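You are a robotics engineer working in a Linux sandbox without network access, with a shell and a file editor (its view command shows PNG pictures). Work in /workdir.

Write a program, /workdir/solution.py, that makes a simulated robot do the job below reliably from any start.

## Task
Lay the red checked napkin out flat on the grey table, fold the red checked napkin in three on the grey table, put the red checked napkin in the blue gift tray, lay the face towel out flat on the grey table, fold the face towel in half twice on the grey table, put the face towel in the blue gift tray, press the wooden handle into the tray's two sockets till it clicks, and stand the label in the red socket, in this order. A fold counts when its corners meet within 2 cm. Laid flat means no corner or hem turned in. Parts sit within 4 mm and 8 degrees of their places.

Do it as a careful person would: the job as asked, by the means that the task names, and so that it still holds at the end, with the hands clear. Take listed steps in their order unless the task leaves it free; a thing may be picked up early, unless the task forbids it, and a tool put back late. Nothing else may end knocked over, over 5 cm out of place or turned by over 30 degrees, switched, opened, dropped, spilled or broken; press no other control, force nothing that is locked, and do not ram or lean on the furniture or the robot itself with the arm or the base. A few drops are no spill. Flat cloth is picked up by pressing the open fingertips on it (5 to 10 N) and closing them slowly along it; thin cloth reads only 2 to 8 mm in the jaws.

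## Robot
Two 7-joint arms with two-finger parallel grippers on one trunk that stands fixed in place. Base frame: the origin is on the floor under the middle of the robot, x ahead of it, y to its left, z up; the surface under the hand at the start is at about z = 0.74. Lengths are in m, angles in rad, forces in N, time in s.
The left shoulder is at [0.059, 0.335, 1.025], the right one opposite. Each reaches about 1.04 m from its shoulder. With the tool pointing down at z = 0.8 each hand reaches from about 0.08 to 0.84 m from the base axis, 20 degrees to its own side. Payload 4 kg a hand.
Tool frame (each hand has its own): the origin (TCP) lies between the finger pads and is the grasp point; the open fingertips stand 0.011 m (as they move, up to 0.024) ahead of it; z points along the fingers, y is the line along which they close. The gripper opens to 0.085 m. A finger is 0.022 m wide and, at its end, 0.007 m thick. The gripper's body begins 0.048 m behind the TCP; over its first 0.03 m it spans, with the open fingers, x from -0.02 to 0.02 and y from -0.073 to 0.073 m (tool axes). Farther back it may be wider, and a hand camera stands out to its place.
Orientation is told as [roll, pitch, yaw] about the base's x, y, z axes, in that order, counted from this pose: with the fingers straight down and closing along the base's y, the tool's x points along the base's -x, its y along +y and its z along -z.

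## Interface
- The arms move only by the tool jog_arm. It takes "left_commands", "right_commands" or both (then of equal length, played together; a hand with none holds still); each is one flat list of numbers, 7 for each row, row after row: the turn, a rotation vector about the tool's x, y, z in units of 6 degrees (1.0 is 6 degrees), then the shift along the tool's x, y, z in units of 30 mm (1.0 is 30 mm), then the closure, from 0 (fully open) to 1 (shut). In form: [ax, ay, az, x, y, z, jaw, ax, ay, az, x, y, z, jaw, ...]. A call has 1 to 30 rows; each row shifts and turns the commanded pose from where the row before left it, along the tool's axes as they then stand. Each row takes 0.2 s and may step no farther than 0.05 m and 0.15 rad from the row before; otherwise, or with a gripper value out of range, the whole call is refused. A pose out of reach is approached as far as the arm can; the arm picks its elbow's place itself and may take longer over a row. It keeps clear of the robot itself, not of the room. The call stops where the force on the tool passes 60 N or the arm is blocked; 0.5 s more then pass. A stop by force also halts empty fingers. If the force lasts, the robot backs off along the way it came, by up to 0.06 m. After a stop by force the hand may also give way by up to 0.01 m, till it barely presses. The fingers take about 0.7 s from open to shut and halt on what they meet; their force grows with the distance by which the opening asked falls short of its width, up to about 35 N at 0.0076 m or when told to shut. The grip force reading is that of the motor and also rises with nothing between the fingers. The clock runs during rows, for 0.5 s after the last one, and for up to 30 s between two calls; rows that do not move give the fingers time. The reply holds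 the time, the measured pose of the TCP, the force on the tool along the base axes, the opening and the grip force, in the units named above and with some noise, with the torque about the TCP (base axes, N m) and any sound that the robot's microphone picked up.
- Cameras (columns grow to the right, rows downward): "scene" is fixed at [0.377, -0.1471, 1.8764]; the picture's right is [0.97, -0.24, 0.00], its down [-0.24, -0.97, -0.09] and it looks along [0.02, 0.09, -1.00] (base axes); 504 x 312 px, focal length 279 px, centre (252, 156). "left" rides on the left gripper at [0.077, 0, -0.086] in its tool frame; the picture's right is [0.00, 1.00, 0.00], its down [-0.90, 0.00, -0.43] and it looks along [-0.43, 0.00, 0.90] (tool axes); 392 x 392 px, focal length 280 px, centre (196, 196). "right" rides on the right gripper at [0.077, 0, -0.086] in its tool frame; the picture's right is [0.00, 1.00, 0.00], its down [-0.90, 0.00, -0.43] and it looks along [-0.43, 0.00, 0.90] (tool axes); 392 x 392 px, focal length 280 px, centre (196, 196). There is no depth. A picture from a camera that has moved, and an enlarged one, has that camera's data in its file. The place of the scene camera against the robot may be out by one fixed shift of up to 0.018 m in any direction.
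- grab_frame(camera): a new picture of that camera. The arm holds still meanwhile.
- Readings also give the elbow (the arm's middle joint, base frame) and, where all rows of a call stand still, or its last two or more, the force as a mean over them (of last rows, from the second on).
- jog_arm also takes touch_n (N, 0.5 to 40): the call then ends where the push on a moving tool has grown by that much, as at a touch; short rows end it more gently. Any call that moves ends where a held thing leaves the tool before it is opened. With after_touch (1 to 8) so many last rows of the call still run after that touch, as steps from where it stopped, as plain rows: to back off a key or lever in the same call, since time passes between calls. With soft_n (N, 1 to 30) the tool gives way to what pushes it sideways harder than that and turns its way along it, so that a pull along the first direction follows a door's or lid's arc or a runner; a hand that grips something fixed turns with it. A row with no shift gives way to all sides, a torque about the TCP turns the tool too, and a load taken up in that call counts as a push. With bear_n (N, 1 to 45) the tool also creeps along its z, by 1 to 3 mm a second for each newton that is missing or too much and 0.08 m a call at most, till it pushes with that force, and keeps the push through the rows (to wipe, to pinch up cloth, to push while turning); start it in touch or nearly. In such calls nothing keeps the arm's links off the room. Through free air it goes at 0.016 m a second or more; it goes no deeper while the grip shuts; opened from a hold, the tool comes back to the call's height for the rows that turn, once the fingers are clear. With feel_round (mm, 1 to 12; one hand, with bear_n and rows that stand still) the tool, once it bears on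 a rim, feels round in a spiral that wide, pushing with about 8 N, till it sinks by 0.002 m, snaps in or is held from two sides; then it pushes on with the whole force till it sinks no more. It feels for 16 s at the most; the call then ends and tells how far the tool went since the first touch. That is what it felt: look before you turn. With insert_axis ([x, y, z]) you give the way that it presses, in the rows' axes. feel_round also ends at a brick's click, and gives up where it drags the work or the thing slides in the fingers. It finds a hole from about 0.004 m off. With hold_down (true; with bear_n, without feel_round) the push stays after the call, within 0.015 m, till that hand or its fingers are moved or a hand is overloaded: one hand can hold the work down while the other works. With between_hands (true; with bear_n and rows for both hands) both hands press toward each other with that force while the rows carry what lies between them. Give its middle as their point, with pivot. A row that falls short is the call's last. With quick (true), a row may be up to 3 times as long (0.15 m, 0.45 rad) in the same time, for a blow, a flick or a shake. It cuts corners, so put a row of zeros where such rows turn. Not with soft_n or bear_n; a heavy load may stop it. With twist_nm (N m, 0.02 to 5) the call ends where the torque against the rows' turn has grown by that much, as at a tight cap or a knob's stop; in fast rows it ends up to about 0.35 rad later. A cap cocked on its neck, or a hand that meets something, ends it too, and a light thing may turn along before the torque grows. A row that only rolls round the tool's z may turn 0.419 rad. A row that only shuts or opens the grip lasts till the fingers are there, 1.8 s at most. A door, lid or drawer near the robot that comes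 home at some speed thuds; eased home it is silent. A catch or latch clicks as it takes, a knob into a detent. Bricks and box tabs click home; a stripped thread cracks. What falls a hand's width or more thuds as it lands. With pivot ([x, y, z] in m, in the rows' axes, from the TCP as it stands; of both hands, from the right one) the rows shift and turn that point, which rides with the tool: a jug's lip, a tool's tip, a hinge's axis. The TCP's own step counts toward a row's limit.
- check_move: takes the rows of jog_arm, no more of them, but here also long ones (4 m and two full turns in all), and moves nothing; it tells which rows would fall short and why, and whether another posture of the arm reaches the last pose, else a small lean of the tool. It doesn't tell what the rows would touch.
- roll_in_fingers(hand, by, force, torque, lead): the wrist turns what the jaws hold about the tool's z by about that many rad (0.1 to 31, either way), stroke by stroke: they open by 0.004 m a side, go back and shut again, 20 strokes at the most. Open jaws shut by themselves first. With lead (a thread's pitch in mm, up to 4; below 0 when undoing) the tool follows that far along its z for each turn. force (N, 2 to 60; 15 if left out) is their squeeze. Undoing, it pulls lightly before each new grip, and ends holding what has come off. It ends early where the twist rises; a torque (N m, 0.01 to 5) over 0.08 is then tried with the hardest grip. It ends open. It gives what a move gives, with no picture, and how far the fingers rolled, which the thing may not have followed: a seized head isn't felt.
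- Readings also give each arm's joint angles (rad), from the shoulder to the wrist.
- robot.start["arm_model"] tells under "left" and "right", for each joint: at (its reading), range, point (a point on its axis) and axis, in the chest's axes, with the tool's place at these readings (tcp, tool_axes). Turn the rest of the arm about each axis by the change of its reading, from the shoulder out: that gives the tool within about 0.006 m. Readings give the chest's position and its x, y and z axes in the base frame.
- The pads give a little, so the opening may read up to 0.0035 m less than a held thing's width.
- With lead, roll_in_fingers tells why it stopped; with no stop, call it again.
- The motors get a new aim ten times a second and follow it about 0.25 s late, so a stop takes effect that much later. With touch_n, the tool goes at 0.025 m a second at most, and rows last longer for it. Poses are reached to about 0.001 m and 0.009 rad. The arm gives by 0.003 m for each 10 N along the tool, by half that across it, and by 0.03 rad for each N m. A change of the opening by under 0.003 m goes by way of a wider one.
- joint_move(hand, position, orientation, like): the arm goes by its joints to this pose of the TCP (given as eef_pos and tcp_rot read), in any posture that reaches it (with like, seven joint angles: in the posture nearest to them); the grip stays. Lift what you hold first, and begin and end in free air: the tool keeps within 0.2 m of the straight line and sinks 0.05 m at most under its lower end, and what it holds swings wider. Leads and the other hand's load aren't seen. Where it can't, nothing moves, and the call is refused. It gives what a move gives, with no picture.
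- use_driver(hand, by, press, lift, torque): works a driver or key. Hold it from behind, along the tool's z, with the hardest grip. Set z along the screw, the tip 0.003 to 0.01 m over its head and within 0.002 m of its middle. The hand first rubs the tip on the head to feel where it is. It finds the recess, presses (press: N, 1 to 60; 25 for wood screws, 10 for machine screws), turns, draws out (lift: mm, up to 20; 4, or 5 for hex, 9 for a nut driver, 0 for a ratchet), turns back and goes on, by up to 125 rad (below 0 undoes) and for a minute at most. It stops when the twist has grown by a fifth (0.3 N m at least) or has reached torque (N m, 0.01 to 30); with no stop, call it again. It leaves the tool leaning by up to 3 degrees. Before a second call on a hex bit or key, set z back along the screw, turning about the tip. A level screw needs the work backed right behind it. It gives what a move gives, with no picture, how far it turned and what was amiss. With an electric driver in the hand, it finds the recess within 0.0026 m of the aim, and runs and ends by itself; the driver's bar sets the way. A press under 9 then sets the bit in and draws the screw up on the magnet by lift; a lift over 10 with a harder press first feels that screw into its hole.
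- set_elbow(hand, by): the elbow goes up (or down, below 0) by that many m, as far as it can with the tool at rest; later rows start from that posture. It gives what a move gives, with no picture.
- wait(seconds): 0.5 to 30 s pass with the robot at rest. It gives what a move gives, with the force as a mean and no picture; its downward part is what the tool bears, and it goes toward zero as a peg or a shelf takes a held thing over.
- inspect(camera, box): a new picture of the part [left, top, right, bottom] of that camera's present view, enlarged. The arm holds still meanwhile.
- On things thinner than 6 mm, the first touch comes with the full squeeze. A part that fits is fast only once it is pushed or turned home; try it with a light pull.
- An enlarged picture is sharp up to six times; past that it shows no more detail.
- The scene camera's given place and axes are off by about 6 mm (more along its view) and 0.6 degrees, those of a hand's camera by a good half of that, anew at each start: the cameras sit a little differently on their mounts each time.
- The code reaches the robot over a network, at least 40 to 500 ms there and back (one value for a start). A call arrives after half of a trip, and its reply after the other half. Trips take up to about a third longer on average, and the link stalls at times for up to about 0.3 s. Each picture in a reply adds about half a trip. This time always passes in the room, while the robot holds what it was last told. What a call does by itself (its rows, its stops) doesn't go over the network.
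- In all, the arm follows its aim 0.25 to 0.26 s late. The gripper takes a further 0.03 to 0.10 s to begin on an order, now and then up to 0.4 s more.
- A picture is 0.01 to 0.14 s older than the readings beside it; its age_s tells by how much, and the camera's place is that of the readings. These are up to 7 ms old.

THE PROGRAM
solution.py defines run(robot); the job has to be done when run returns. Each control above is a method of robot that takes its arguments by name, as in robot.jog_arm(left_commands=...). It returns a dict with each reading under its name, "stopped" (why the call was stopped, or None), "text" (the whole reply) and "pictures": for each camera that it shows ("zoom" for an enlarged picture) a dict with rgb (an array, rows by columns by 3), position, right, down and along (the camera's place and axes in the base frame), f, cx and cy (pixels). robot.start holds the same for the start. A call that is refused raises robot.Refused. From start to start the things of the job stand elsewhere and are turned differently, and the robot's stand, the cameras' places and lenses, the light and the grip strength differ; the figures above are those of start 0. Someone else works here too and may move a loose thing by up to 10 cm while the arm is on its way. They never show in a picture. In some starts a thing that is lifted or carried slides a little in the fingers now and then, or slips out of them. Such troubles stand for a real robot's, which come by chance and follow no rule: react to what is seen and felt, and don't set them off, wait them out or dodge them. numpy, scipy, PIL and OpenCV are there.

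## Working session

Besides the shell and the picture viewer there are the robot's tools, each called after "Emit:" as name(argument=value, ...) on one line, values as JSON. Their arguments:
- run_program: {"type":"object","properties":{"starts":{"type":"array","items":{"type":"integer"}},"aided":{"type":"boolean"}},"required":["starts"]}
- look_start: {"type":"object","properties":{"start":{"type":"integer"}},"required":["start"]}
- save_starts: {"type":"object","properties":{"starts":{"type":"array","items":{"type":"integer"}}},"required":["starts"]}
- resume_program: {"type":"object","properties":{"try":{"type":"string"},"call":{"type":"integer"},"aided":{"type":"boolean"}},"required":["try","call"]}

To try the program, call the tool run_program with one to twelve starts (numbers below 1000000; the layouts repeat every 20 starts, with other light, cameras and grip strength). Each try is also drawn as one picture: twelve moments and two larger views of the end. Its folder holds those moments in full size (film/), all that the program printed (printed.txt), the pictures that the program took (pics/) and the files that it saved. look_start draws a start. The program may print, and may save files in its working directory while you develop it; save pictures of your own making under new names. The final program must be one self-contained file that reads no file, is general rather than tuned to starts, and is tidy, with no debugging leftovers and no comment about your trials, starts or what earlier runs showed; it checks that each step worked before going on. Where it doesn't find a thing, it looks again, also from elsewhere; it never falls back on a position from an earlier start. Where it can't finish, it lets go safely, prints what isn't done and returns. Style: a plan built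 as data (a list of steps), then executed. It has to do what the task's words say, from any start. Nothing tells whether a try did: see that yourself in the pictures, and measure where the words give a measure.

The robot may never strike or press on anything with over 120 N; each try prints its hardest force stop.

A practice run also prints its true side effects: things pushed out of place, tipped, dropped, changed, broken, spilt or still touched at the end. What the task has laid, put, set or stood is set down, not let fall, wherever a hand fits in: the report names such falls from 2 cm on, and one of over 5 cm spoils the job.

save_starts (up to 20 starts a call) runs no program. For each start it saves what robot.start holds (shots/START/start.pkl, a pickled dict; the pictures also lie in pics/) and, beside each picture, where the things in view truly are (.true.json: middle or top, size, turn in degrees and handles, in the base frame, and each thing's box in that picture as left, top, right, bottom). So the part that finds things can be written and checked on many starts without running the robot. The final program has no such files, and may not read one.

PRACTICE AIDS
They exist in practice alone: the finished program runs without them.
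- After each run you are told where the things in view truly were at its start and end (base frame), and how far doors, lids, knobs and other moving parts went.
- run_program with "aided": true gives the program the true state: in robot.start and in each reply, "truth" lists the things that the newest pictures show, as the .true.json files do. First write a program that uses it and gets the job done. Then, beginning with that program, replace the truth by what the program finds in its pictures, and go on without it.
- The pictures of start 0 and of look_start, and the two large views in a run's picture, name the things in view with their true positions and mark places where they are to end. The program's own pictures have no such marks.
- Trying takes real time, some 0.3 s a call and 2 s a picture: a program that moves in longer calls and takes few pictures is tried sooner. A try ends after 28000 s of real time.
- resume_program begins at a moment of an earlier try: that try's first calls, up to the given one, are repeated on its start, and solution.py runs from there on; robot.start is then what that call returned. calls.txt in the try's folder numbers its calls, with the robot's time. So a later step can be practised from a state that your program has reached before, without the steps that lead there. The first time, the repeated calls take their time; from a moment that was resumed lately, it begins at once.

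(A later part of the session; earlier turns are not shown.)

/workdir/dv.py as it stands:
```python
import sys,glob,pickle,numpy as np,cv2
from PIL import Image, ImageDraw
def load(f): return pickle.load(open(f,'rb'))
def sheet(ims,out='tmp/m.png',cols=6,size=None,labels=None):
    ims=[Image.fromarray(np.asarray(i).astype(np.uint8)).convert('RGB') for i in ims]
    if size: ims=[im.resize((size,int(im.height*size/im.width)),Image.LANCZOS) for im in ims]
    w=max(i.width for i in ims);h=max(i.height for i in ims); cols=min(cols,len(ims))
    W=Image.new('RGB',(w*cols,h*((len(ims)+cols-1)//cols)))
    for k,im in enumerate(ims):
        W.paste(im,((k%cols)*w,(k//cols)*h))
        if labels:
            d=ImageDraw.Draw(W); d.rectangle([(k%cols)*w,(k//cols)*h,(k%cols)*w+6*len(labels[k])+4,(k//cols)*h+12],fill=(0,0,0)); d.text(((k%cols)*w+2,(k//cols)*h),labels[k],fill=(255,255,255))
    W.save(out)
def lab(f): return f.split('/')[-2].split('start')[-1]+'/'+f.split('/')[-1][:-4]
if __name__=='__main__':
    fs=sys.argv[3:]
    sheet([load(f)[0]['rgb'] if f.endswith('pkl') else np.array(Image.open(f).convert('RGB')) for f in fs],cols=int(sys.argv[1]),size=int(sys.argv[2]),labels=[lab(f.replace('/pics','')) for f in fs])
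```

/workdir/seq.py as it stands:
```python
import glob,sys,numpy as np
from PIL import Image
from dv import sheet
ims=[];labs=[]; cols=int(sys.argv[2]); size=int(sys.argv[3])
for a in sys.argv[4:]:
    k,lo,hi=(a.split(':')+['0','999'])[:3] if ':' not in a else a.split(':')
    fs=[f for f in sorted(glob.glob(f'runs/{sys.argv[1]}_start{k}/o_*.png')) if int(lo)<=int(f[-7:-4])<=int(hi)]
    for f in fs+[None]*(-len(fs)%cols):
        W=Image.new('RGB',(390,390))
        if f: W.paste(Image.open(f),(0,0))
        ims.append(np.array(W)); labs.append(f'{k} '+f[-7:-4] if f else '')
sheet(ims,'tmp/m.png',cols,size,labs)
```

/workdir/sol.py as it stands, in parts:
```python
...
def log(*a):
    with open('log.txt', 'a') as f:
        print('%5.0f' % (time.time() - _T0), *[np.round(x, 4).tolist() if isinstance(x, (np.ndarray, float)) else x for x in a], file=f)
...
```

View /workdir/tmp/m.png

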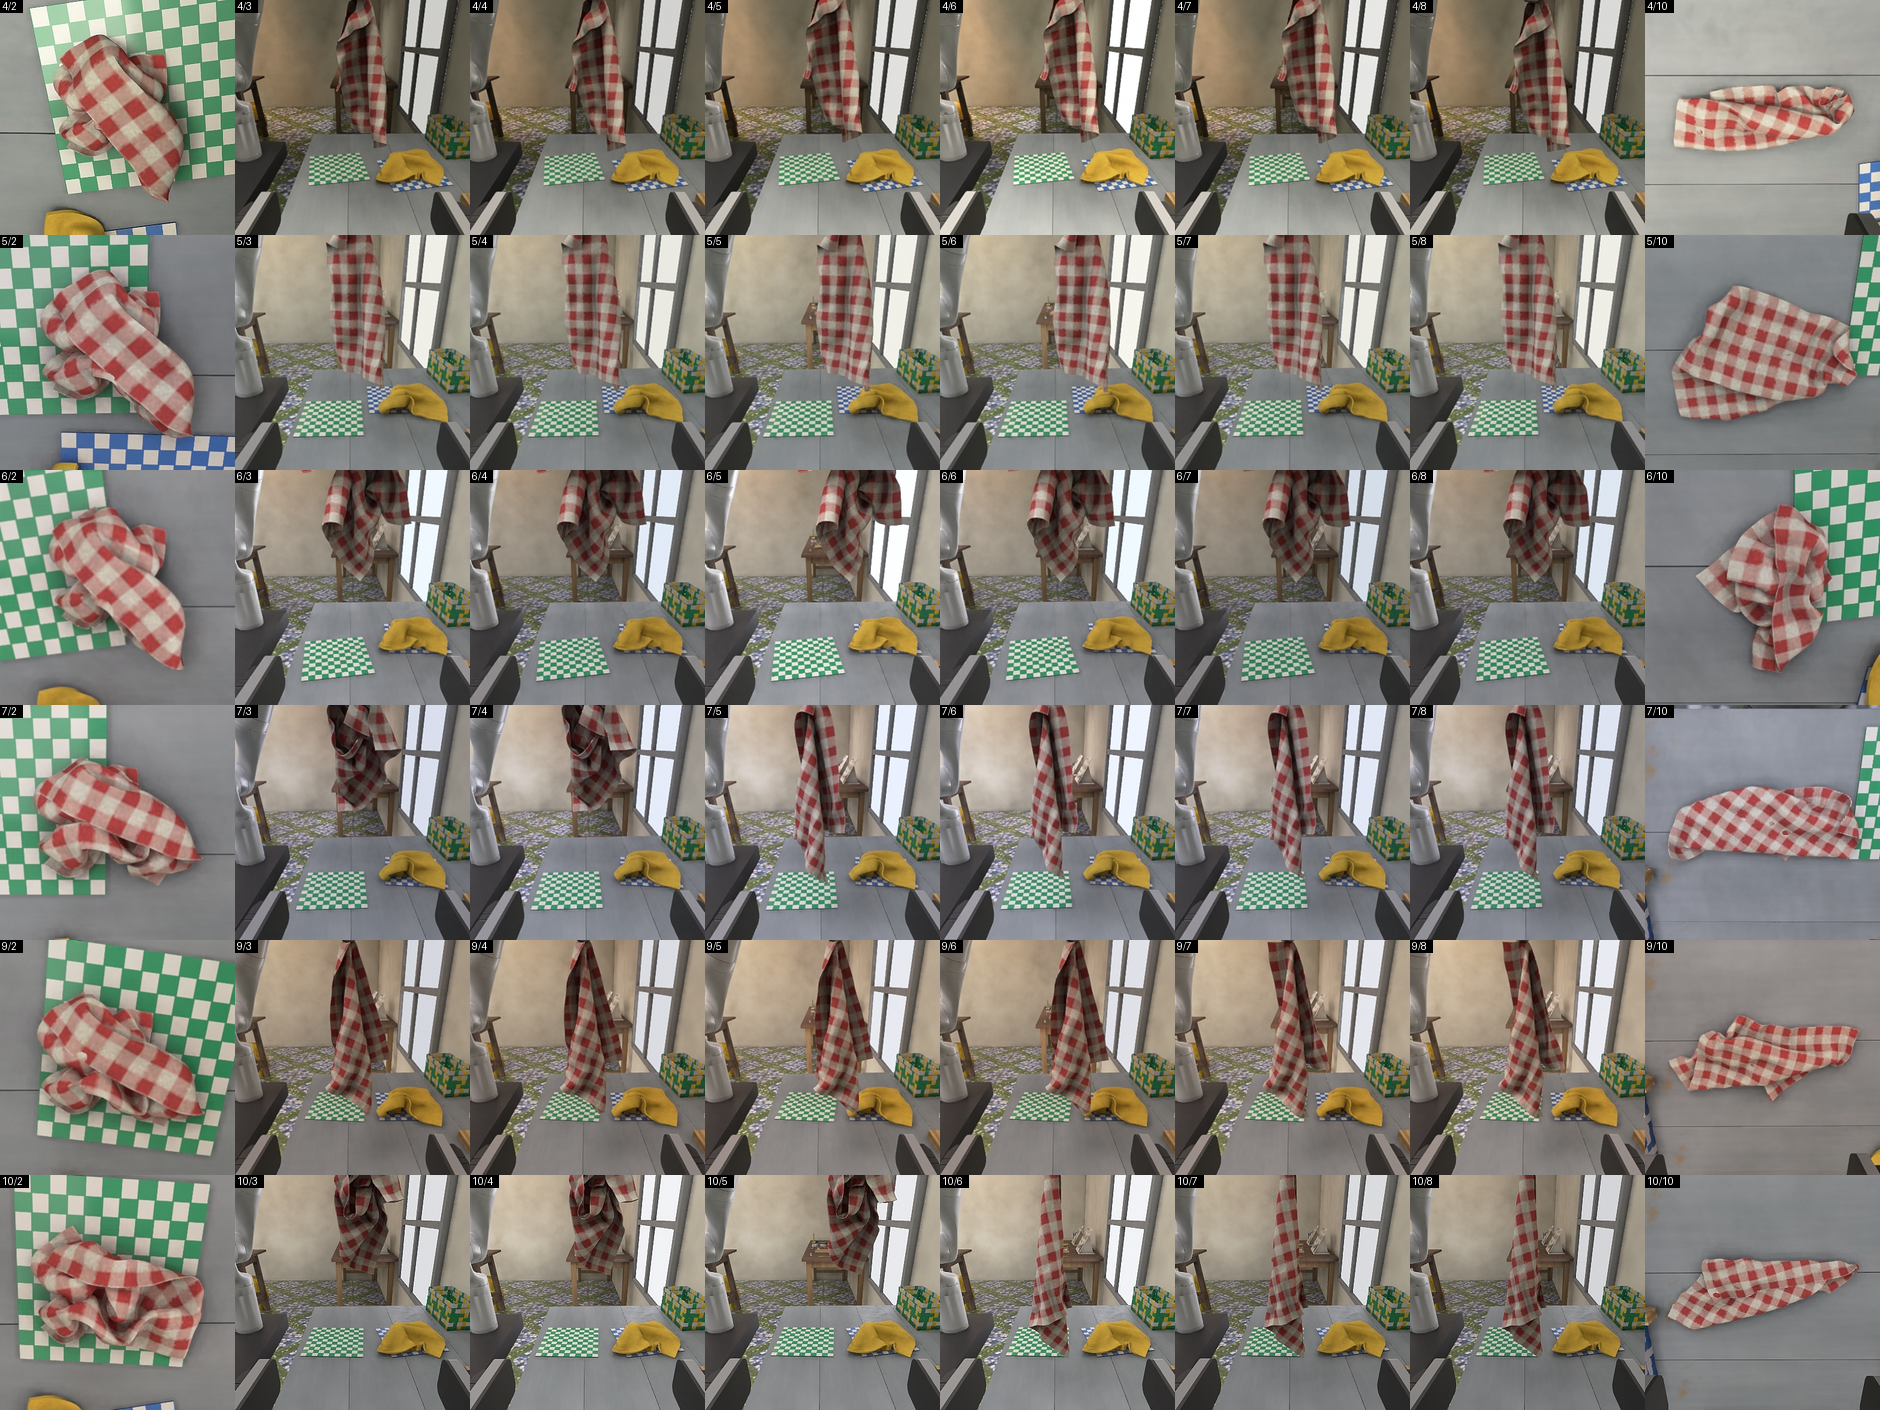

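```bash
cd /workdir && grep -E 'STOP|#' runs/022_start7/log.txt | cut -c1-420; cat runs/022_start7/calls.txt | sed -n 14,28p | cut -c1-200; grep -c STOP runs/021_start{4,5,6,7}/log.txt
```

```text
   92 #hang 3 0.002
  114 #wait 4 0.002
  160 #spin 5 0.002
  163 STOP None ['left hand out of reach, approached as far as the arm can: row 1 (row 1: joint 6 at its end (1 is at the shoulder); short by 0.07 m and 0.0 rad)'] {'left': [0.451, -0.0, 1.212, 0.302, 0.0, -0.004]}
  165 #vert 6 0.002
  169 STOP None ['left hand out of reach, approached as far as the arm can: row 1 (row 1: joint 6 at its end (1 is at the shoulder); short by 0.064 m and 0.0 rad)'] {'left': [0.455, 0.001, 1.21, 0.302, 0.0, -0.002]}
  171 #side 7 0.002
  176 STOP None ['left hand out of reach, approached as far as the arm can: row 1 (row 1: joint 6 at its end (1 is at the shoulder); short by 0.111 m and 0.0 rad)'] {'left': [0.46, 0.001, 1.21, 0.304, -0.007, -0.005]}
  178 #swing 8 0.002
14 30.3 s inspect
15 35.2 s wait
16 35.5 s inspect
17 44.6 s jog_arm
18 44.9 s inspect
19 46.1 s jog_arm
20 46.4 s inspect
21 47.5 s jog_arm
22 47.8 s inspect
23 49.2 s jog_arm
24 49.5 s inspect
25 53.2 s jog_arm
26 56.3 s jog_arm
27 57.9 s jog_arm
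28 62.7 s jog_arm
runs/021_start4/log.txt:1
runs/021_start5/log.txt:0
runs/021_start6/log.txt:0
runs/021_start7/log.txt:0
```

```bash
cd /workdir && cat > stat2.py <<'EOF'
import glob,re,numpy as np,collections,sys
R=[]
for run in sys.argv[1:]:
  for d in glob.glob(f'runs/{run}_start*'):
    a=None; ch=None; st=None; held=None
    for l in open(d+'/log.txt'):
        if ' area ' in l:
            b=float(l.split()[2])
            if a is None and b>0.03: break
            if ' fold ' in l: break
            if ch: R.append((run,d.split('start')[1],a/0.0692,b/0.0692,ch,st,held))
            a=b; ch=None; st=None; held=[]
        elif ' choice ' in l:
            m=re.search(r'choice (\S+) (\[\[.*\]\]) ?(\w*)',l)
            if m: P=np.array(eval(m[2])); ch=(float(m[1]),len(P),np.linalg.norm(P[0]-P[-1]),m[3])
        elif ' stretched ' in l: st=float(l.split()[-1])
        elif ' hang ' in l: held.append(float(re.search(r'open ([0-9.]*)',l)[1]))
        elif l[6:].startswith('fold'): break
for lo,hi in ((0,.26),(.26,.36),(.36,.5),(.5,.65),(.65,.8),(.8,.9),(.9,2)):
    for n in (1,2):
        S=[r for r in R if lo<=r[2]<hi and r[4][1]==n and r[6] and min(r[6])>0.0007]
        if S: print(lo,hi,n,len(S),'mean %.2f'%np.mean([r[3] for r in S]),sorted(int(r[3]*100) for r in S))
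print('by stretched span')
for lo,hi in ((0,.12),(.12,.16),(.16,.19),(.19,.22),(.22,.245),(.245,.4)):
    S=[r for r in R if r[5] and lo<=r[5]<hi and r[2]<0.8]
    print(lo,hi,len(S),[(int(r[2]*100),int(r[3]*100)) for r in S])
EOF
python3 stat2.py 014 017 019 021
```

```text
Traceback (most recent call last):
  File "/workdir/stat2.py", line 11, in <module>
    if ch: R.append((run,d.split('start')[1],a/0.0692,b/0.0692,ch,st,held))
                                             ~^~~~~~~
TypeError: unsupported operand type(s) for /: 'NoneType' and 'float'
```

```bash
cd /workdir && sed -i 's/if ch: R.append/if ch and a: R.append/; s/a=None; ch=None; st=None; held=None/a=None; ch=None; st=None; held=[]/' stat2.py && python3 stat2.py 014 017 019 021
```

```text
Traceback (most recent call last):
  File "/workdir/stat2.py", line 16, in <module>
    elif ' stretched ' in l: st=float(l.split()[-1])
                                ~~~~~^^^^^^^^^^^^^^^
ValueError: could not convert string to float: 'changed'
```

```bash
cd /workdir && grep -h stretched runs/01[479]_start11/log.txt | cut -c1-100 | head -5; sed -i 's/st=float(l.split()\[-1\])/st=float(l.split()[3])/' stat2.py && python3 stat2.py 014 017 019 021
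```

```text
  703 stretched 0.1637 0.1595 [0.7, -3.4, -0.7] [1.0, 3.3, -0.8] stopped in row 2 (left hand): the f
  383 stretched 0.1253 0.1575
  711 stretched 0.2154 0.226
  250 stretched 0.1212 0.2311
  440 stretched 0.1993 0.2827
0 0.26 1 33 mean 0.31 [22, 22, 23, 24, 24, 25, 26, 27, 27, 27, 27, 28, 28, 28, 29, 29, 29, 30, 30, 31, 31, 31, 31, 33, 34, 34, 35, 35, 35, 37, 40, 42, 43]
0.26 0.36 1 43 mean 0.36 [22, 25, 25, 28, 28, 29, 29, 29, 30, 30, 30, 30, 31, 31, 31, 31, 32, 34, 34, 34, 34, 34, 35, 35, 35, 35, 36, 37, 37, 38, 38, 39, 39, 41, 41, 44, 45, 45, 46, 46, 48, 51, 52]
0.26 0.36 2 16 mean 0.51 [30, 36, 39, 39, 40, 43, 45, 45, 46, 48, 51, 52, 52, 68, 85, 92]
0.36 0.5 1 21 mean 0.45 [30, 30, 32, 35, 38, 39, 39, 40, 41, 41, 43, 46, 48, 49, 50, 50, 51, 56, 58, 60, 61]
0.36 0.5 2 33 mean 0.59 [24, 31, 31, 34, 34, 35, 37, 40, 41, 42, 46, 48, 49, 53, 54, 57, 60, 60, 64, 66, 67, 69, 69, 69, 70, 71, 79, 81, 86, 91, 91, 94, 95]
0.5 0.65 1 1 mean 0.46 [45]
0.5 0.65 2 20 mean 0.70 [37, 42, 49, 49, 51, 55, 58, 63, 68, 69, 73, 79, 81, 81, 83, 85, 85, 89, 92, 93]
0.65 0.8 2 22 mean 0.75 [30, 33, 64, 66, 67, 67, 67, 69, 69, 73, 76, 79, 80, 80, 81, 87, 88, 89, 89, 92, 94, 97]
0.8 0.9 2 9 mean 0.80 [48, 66, 72, 79, 82, 90, 91, 93, 95]
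0.9 2 2 26 mean 0.92 [75, 75, 87, 88, 89, 90, 91, 91, 91, 92, 92, 92, 92, 93, 93, 94, 94, 94, 95, 95, 96, 97, 97, 97, 97, 99]
by stretched span
0 0.12 14 [(42, 48), (48, 64), (30, 45), (72, 33), (69, 30), (40, 53), (53, 49), (52, 37), (43, 69), (38, 37), (35, 52), (52, 55), (41, 42), (58, 68)]
0.12 0.16 15 [(36, 46), (46, 91), (39, 66), (34, 36), (31, 85), (50, 42), (41, 69), (34, 46), (58, 79), (48, 67), (67, 67), (67, 67), (37, 69), (68, 73), (73, 69)]
0.16 0.19 17 [(35, 43), (48, 54), (54, 63), (60, 81), (79, 92), (44, 41), (46, 35), (56, 51), (75, 97), (49, 79), (48, 40), (50, 58), (79, 81), (55, 85), (28, 48), (34, 68), (69, 79)]
0.19 0.22 24 [(46, 94), (40, 71), (35, 25), (63, 93), (57, 92), (73, 94), (64, 89), (36, 70), (51, 85), (39, 86), (36, 31), (49, 91), (41, 34), (52, 81), (66, 67), (79, 80), (67, 69), (37, 60), (30, 30), (69, 87), (51, 69), (69, 66), (66, 76), (76, 89)]
0.22 0.245 11 [(59, 73), (46, 60), (31, 92), (37, 95), (64, 49), (31, 45), (37, 49), (60, 83), (68, 89), (35, 51), (40, 81)]
0.245 0.4 6 [(25, 27), (39, 34), (45, 31), (34, 52), (45, 24), (29, 40)]
```

```bash
cd /workdir && python3 seq.py 021 7 265 3:0:14 8:22:36 10:28:36 0:0:4; grep -E 'choice|touch right|shut right|lifted right|STOP' runs/021_start3/log.txt | sed -e 's/err \[[^]]*\]//' -e 's/ q \[.*//' | cut -c1-170 | head -36
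```

```text
   19 choice 0.4934 [[0.716, 0.115], [0.716, 0.358]] False 0.7546
   43 touch right t 20.4 p [0.702, 0.136, 0.77, -2.832, 0.454, 0.0]  F [-0.7, -1.0, 4.9] open 0.0298
   55 shut right t 22.3 p [0.7, 0.149, 0.77, -2.84, 0.457, 0.005]  F [0.4, -2.8, 6.8] open 0.0
   61 lifted right t 23.3 p [0.697, 0.154, 0.776, -2.838, 0.452, 0.004]  F [0.0, -0.2, 0.5] open 0.0
   84 touch right t 27.3 p [0.698, 0.141, 0.77, -2.834, 0.448, -0.009]  F [-1.2, 1.1, 5.3] open 0.0341
   94 shut right t 28.7 p [0.695, 0.156, 0.771, -2.834, 0.447, -0.003]  F [1.0, -2.3, 7.1] open 0.0
  100 lifted right t 29.8 p [0.692, 0.159, 0.776, -2.834, 0.447, -0.002]  F [0.1, 0.1, 0.2] open 0.0
  120 touch right t 33.4 p [0.697, 0.144, 0.77, -2.841, 0.447, -0.003]  F [-1.2, 0.0, 5.2] open 0.038
  130 shut right t 34.8 p [0.694, 0.16, 0.771, -2.843, 0.452, 0.0]  F [1.1, -0.5, 6.8] open 0.0
  137 lifted right t 35.9 p [0.69, 0.164, 0.775, -2.843, 0.452, 0.002]  F [0.0, -0.2, -0.8] open 0.0
  157 choice 0.3881 [[0.713, 0.127], [0.718, 0.361]] False 0.8148
  174 touch right t 54.2 p [0.698, 0.151, 0.771, -2.955, 0.445, -0.003]  F [-0.9, -1.0, 4.9] open 0.0306
  182 shut right t 55.7 p [0.698, 0.163, 0.772, -2.955, 0.452, 0.0]  F [-0.5, -4.4, 8.0] open 0.0003
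  189 lifted right t 56.7 p [0.695, 0.168, 0.777, -2.953, 0.447, 0.0]  F [0.3, 0.5, 0.4] open 0.0003
  207 touch right t 60.1 p [0.698, 0.156, 0.771, -2.955, 0.449, -0.005]  F [-0.7, -0.3, 5.2] open 0.0341
  215 shut right t 61.6 p [0.697, 0.171, 0.772, -2.956, 0.447, 0.0]  F [0.4, -0.6, 7.1] open 0.0003
  223 STOP stopped in row 2 (right hand): the held thing left the tool; the comma [] {'right': [0.694, 0.175, 0.776, -2.955, 0.447, 0.0]}
  223 lifted right t 63.1 p [0.694, 0.175, 0.776, -2.955, 0.447, 0.0]  F [-1.1, 0.8, -0.5] open 0.0
  244 touch right t 67.2 p [0.699, 0.158, 0.771, -2.959, 0.456, -0.009]  F [-0.4, -0.2, 4.7] open 0.038
  252 shut right t 68.6 p [0.699, 0.175, 0.772, -2.96, 0.454, -0.004]  F [0.3, -1.7, 6.8] open 0.0
  258 lifted right t 69.7 p [0.695, 0.179, 0.777, -2.958, 0.447, 0.005]  F [-0.3, 0.0, 1.2] open 0.0
  278 choice 0.4466 [[0.719, 0.135], [0.714, 0.367]] False 0.8072
  296 touch right t 87.9 p [0.703, 0.157, 0.771, -2.898, 0.449, -0.003]  F [-1.5, -0.1, 5.4] open 0.0297
  304 shut right t 89.3 p [0.703, 0.168, 0.771, -2.897, 0.45, 0.009]  F [-1.2, -3.4, 7.4] open 0.0
  310 lifted right t 90.3 p [0.699, 0.174, 0.776, -2.895, 0.445, 0.009]  F [0.1, -1.4, -0.8] open 0.0
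  332 touch right t 94.2 p [0.702, 0.163, 0.771, -2.903, 0.449, -0.012]  F [-1.1, -0.6, 4.2] open 0.0342
  339 shut right t 95.7 p [0.702, 0.179, 0.772, -2.897, 0.45, -0.004]  F [0.2, -1.5, 7.9] open 0.0
  344 lifted right t 96.7 p [0.698, 0.182, 0.776, -2.897, 0.449, -0.003]  F [-0.4, -0.2, -0.3] open 0.0
  361 touch right t 100.7 p [0.701, 0.164, 0.771, -2.905, 0.445, -0.002]  F [-0.1, 0.8, 4.6] open 0.0382
  367 shut right t 102.1 p [0.699, 0.181, 0.772, -2.904, 0.454, 0.002]  F [0.2, -2.3, 7.6] open 0.0012
  374 STOP stopped in row 2 (right hand): the held thing left the tool; the comma [] {'right': [0.697, 0.185, 0.776, -2.903, 0.446, 0.002]}
  374 lifted right t 103.8 p [0.697, 0.184, 0.776, -2.903, 0.446, 0.002]  F [-0.5, -0.3, 0.0] open 0.0002
  394 choice 0.1789 [[0.6, 0.331], [0.543, 0.166]] False 0.1
  415 touch right t 121.3 p [0.564, 0.153, 0.772, -1.904, 0.304, 0.002]  F [-0.8, -1.9, 4.7] open 0.0296
  426 shut right t 122.7 p [0.577, 0.152, 0.773, -1.899, 0.311, -0.002]  F [-2.4, 1.2, 8.0] open 0.0075
  438 STOP stopped in row 2 (left hand): the held thing left the tool; the comman [] {'left': [0.639, 0.319, 0.779, 1.239, 0.304, 0.007], 'right': [0.581, 0.148, 0.778, -
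```

View /workdir/tmp/m.png

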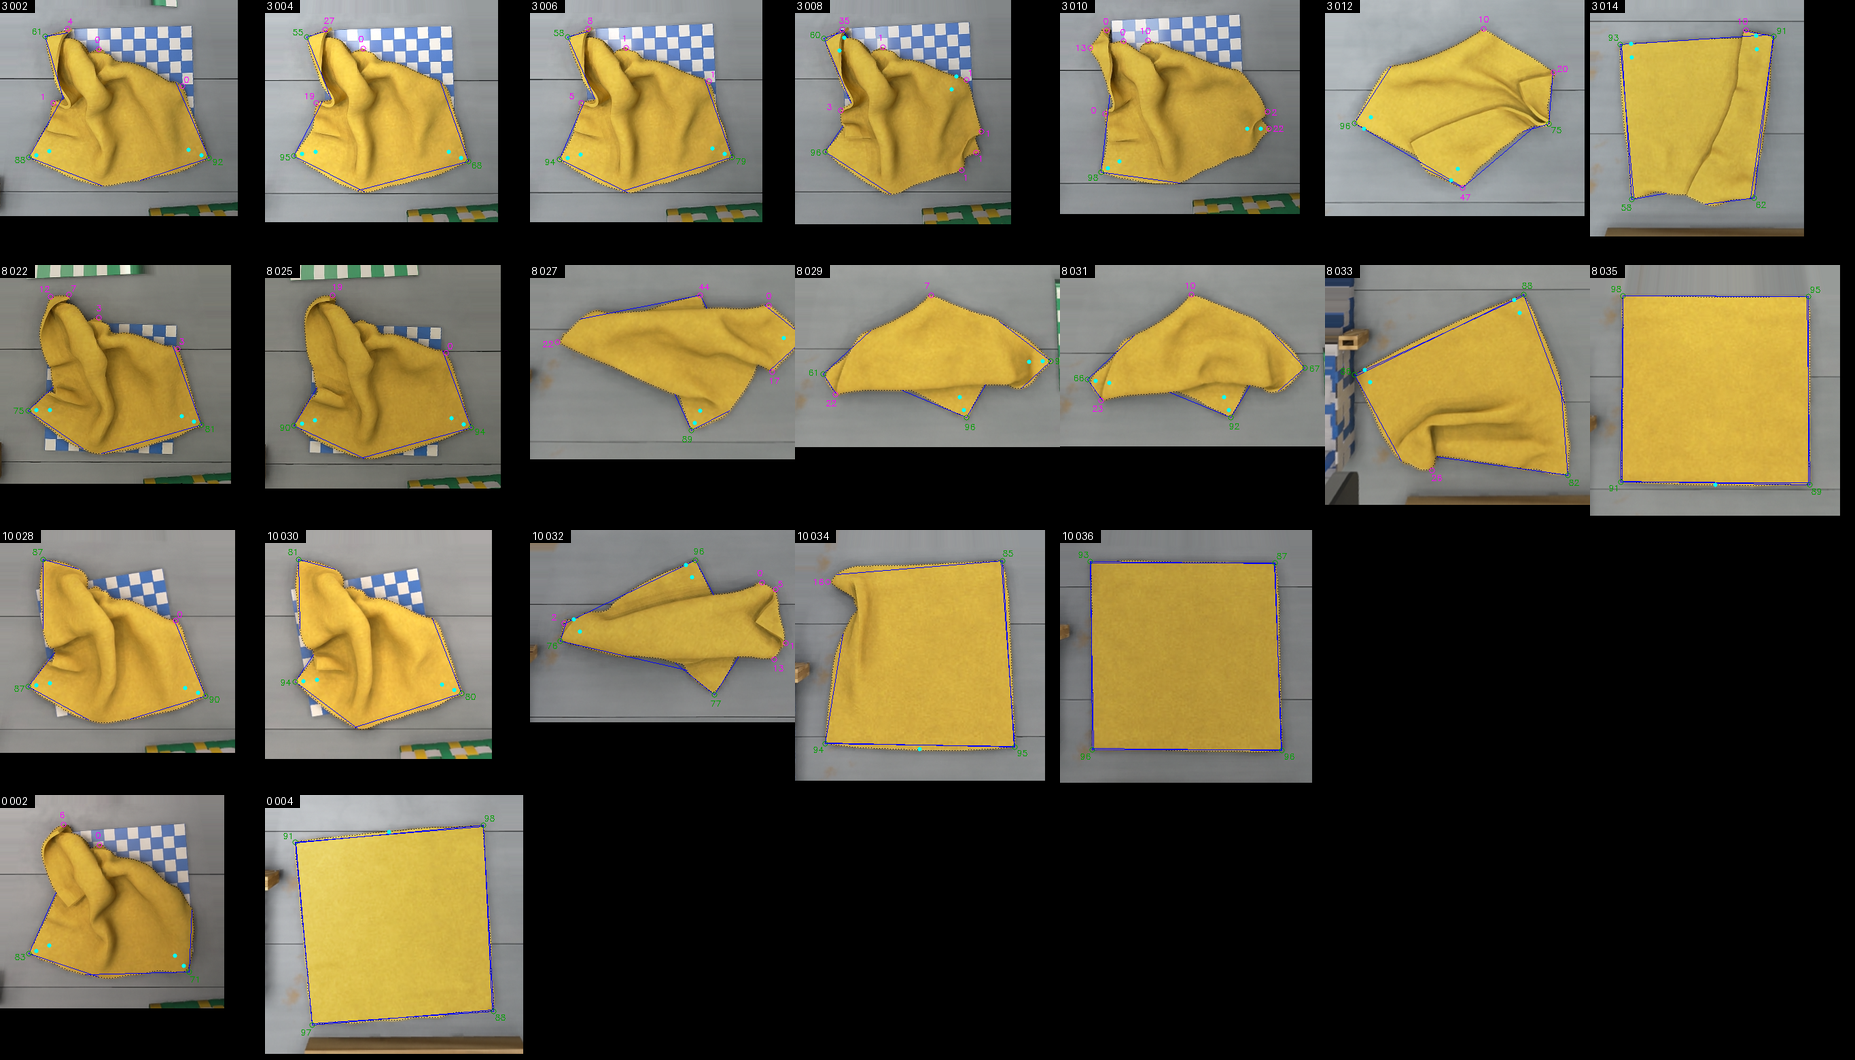

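```bash
cd /workdir && grep -n -A22 'def wipe' old/src_019/*.py | cut -d- -f3- | cut -c1-200; python3 seq.py 019 7 265 7:8:24 2:2:16 0:8:18
```

```text
old/src_019/52_spread.py:135:    def wipe(self, outline, edge):
        """Stretches the cloth where its rim falls short of this edge: one finger holds it while the other wipes outward."""
        beside = min((e for e in outline.edges() if abs(e.way @ edge.way) < 0.5), key=lambda e: np.linalg.norm(e.middle - edge.worst))
        at_corner = (edge.worst - beside.middle) @ beside.inward < 0.02
        rim = outline.ring[np.linalg.norm(outline.ring - edge.worst, axis=1).argmin()]
        bite = Bite(rim, unit(edge.inward + beside.inward * at_corner))
        grip = self.one_hand_grip(bite, WIPE)
        log('# wipe', rim, edge.fault, at_corner, grip is not None)
        draw(outline, [rim, rim + bite.inward * 0.02], 'o')
        if grip is None:
            return
        self.come_over(grip)
        self.press_on(grip.poses, WIPE)
        self.work_fingers(grip, grip.poses, WIPE.gap + 0.03, bear_n=WIPE.force)
        self.arms.move({h: shifted(self.arms.aim[h], dz=0.12) for h in grip.poses})

    def is_flat(self, outline):
        side = self.cloth.side
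        return outline.area > 0.97 * side ** 2 and all(abs(e.length - side) < 0.009 and e.fault < 0.007 for e in outline.edges())

    def spread(self, rounds=9):
        trail, slides, wipes = None, 0, 0
        for _ in range(rounds):
```

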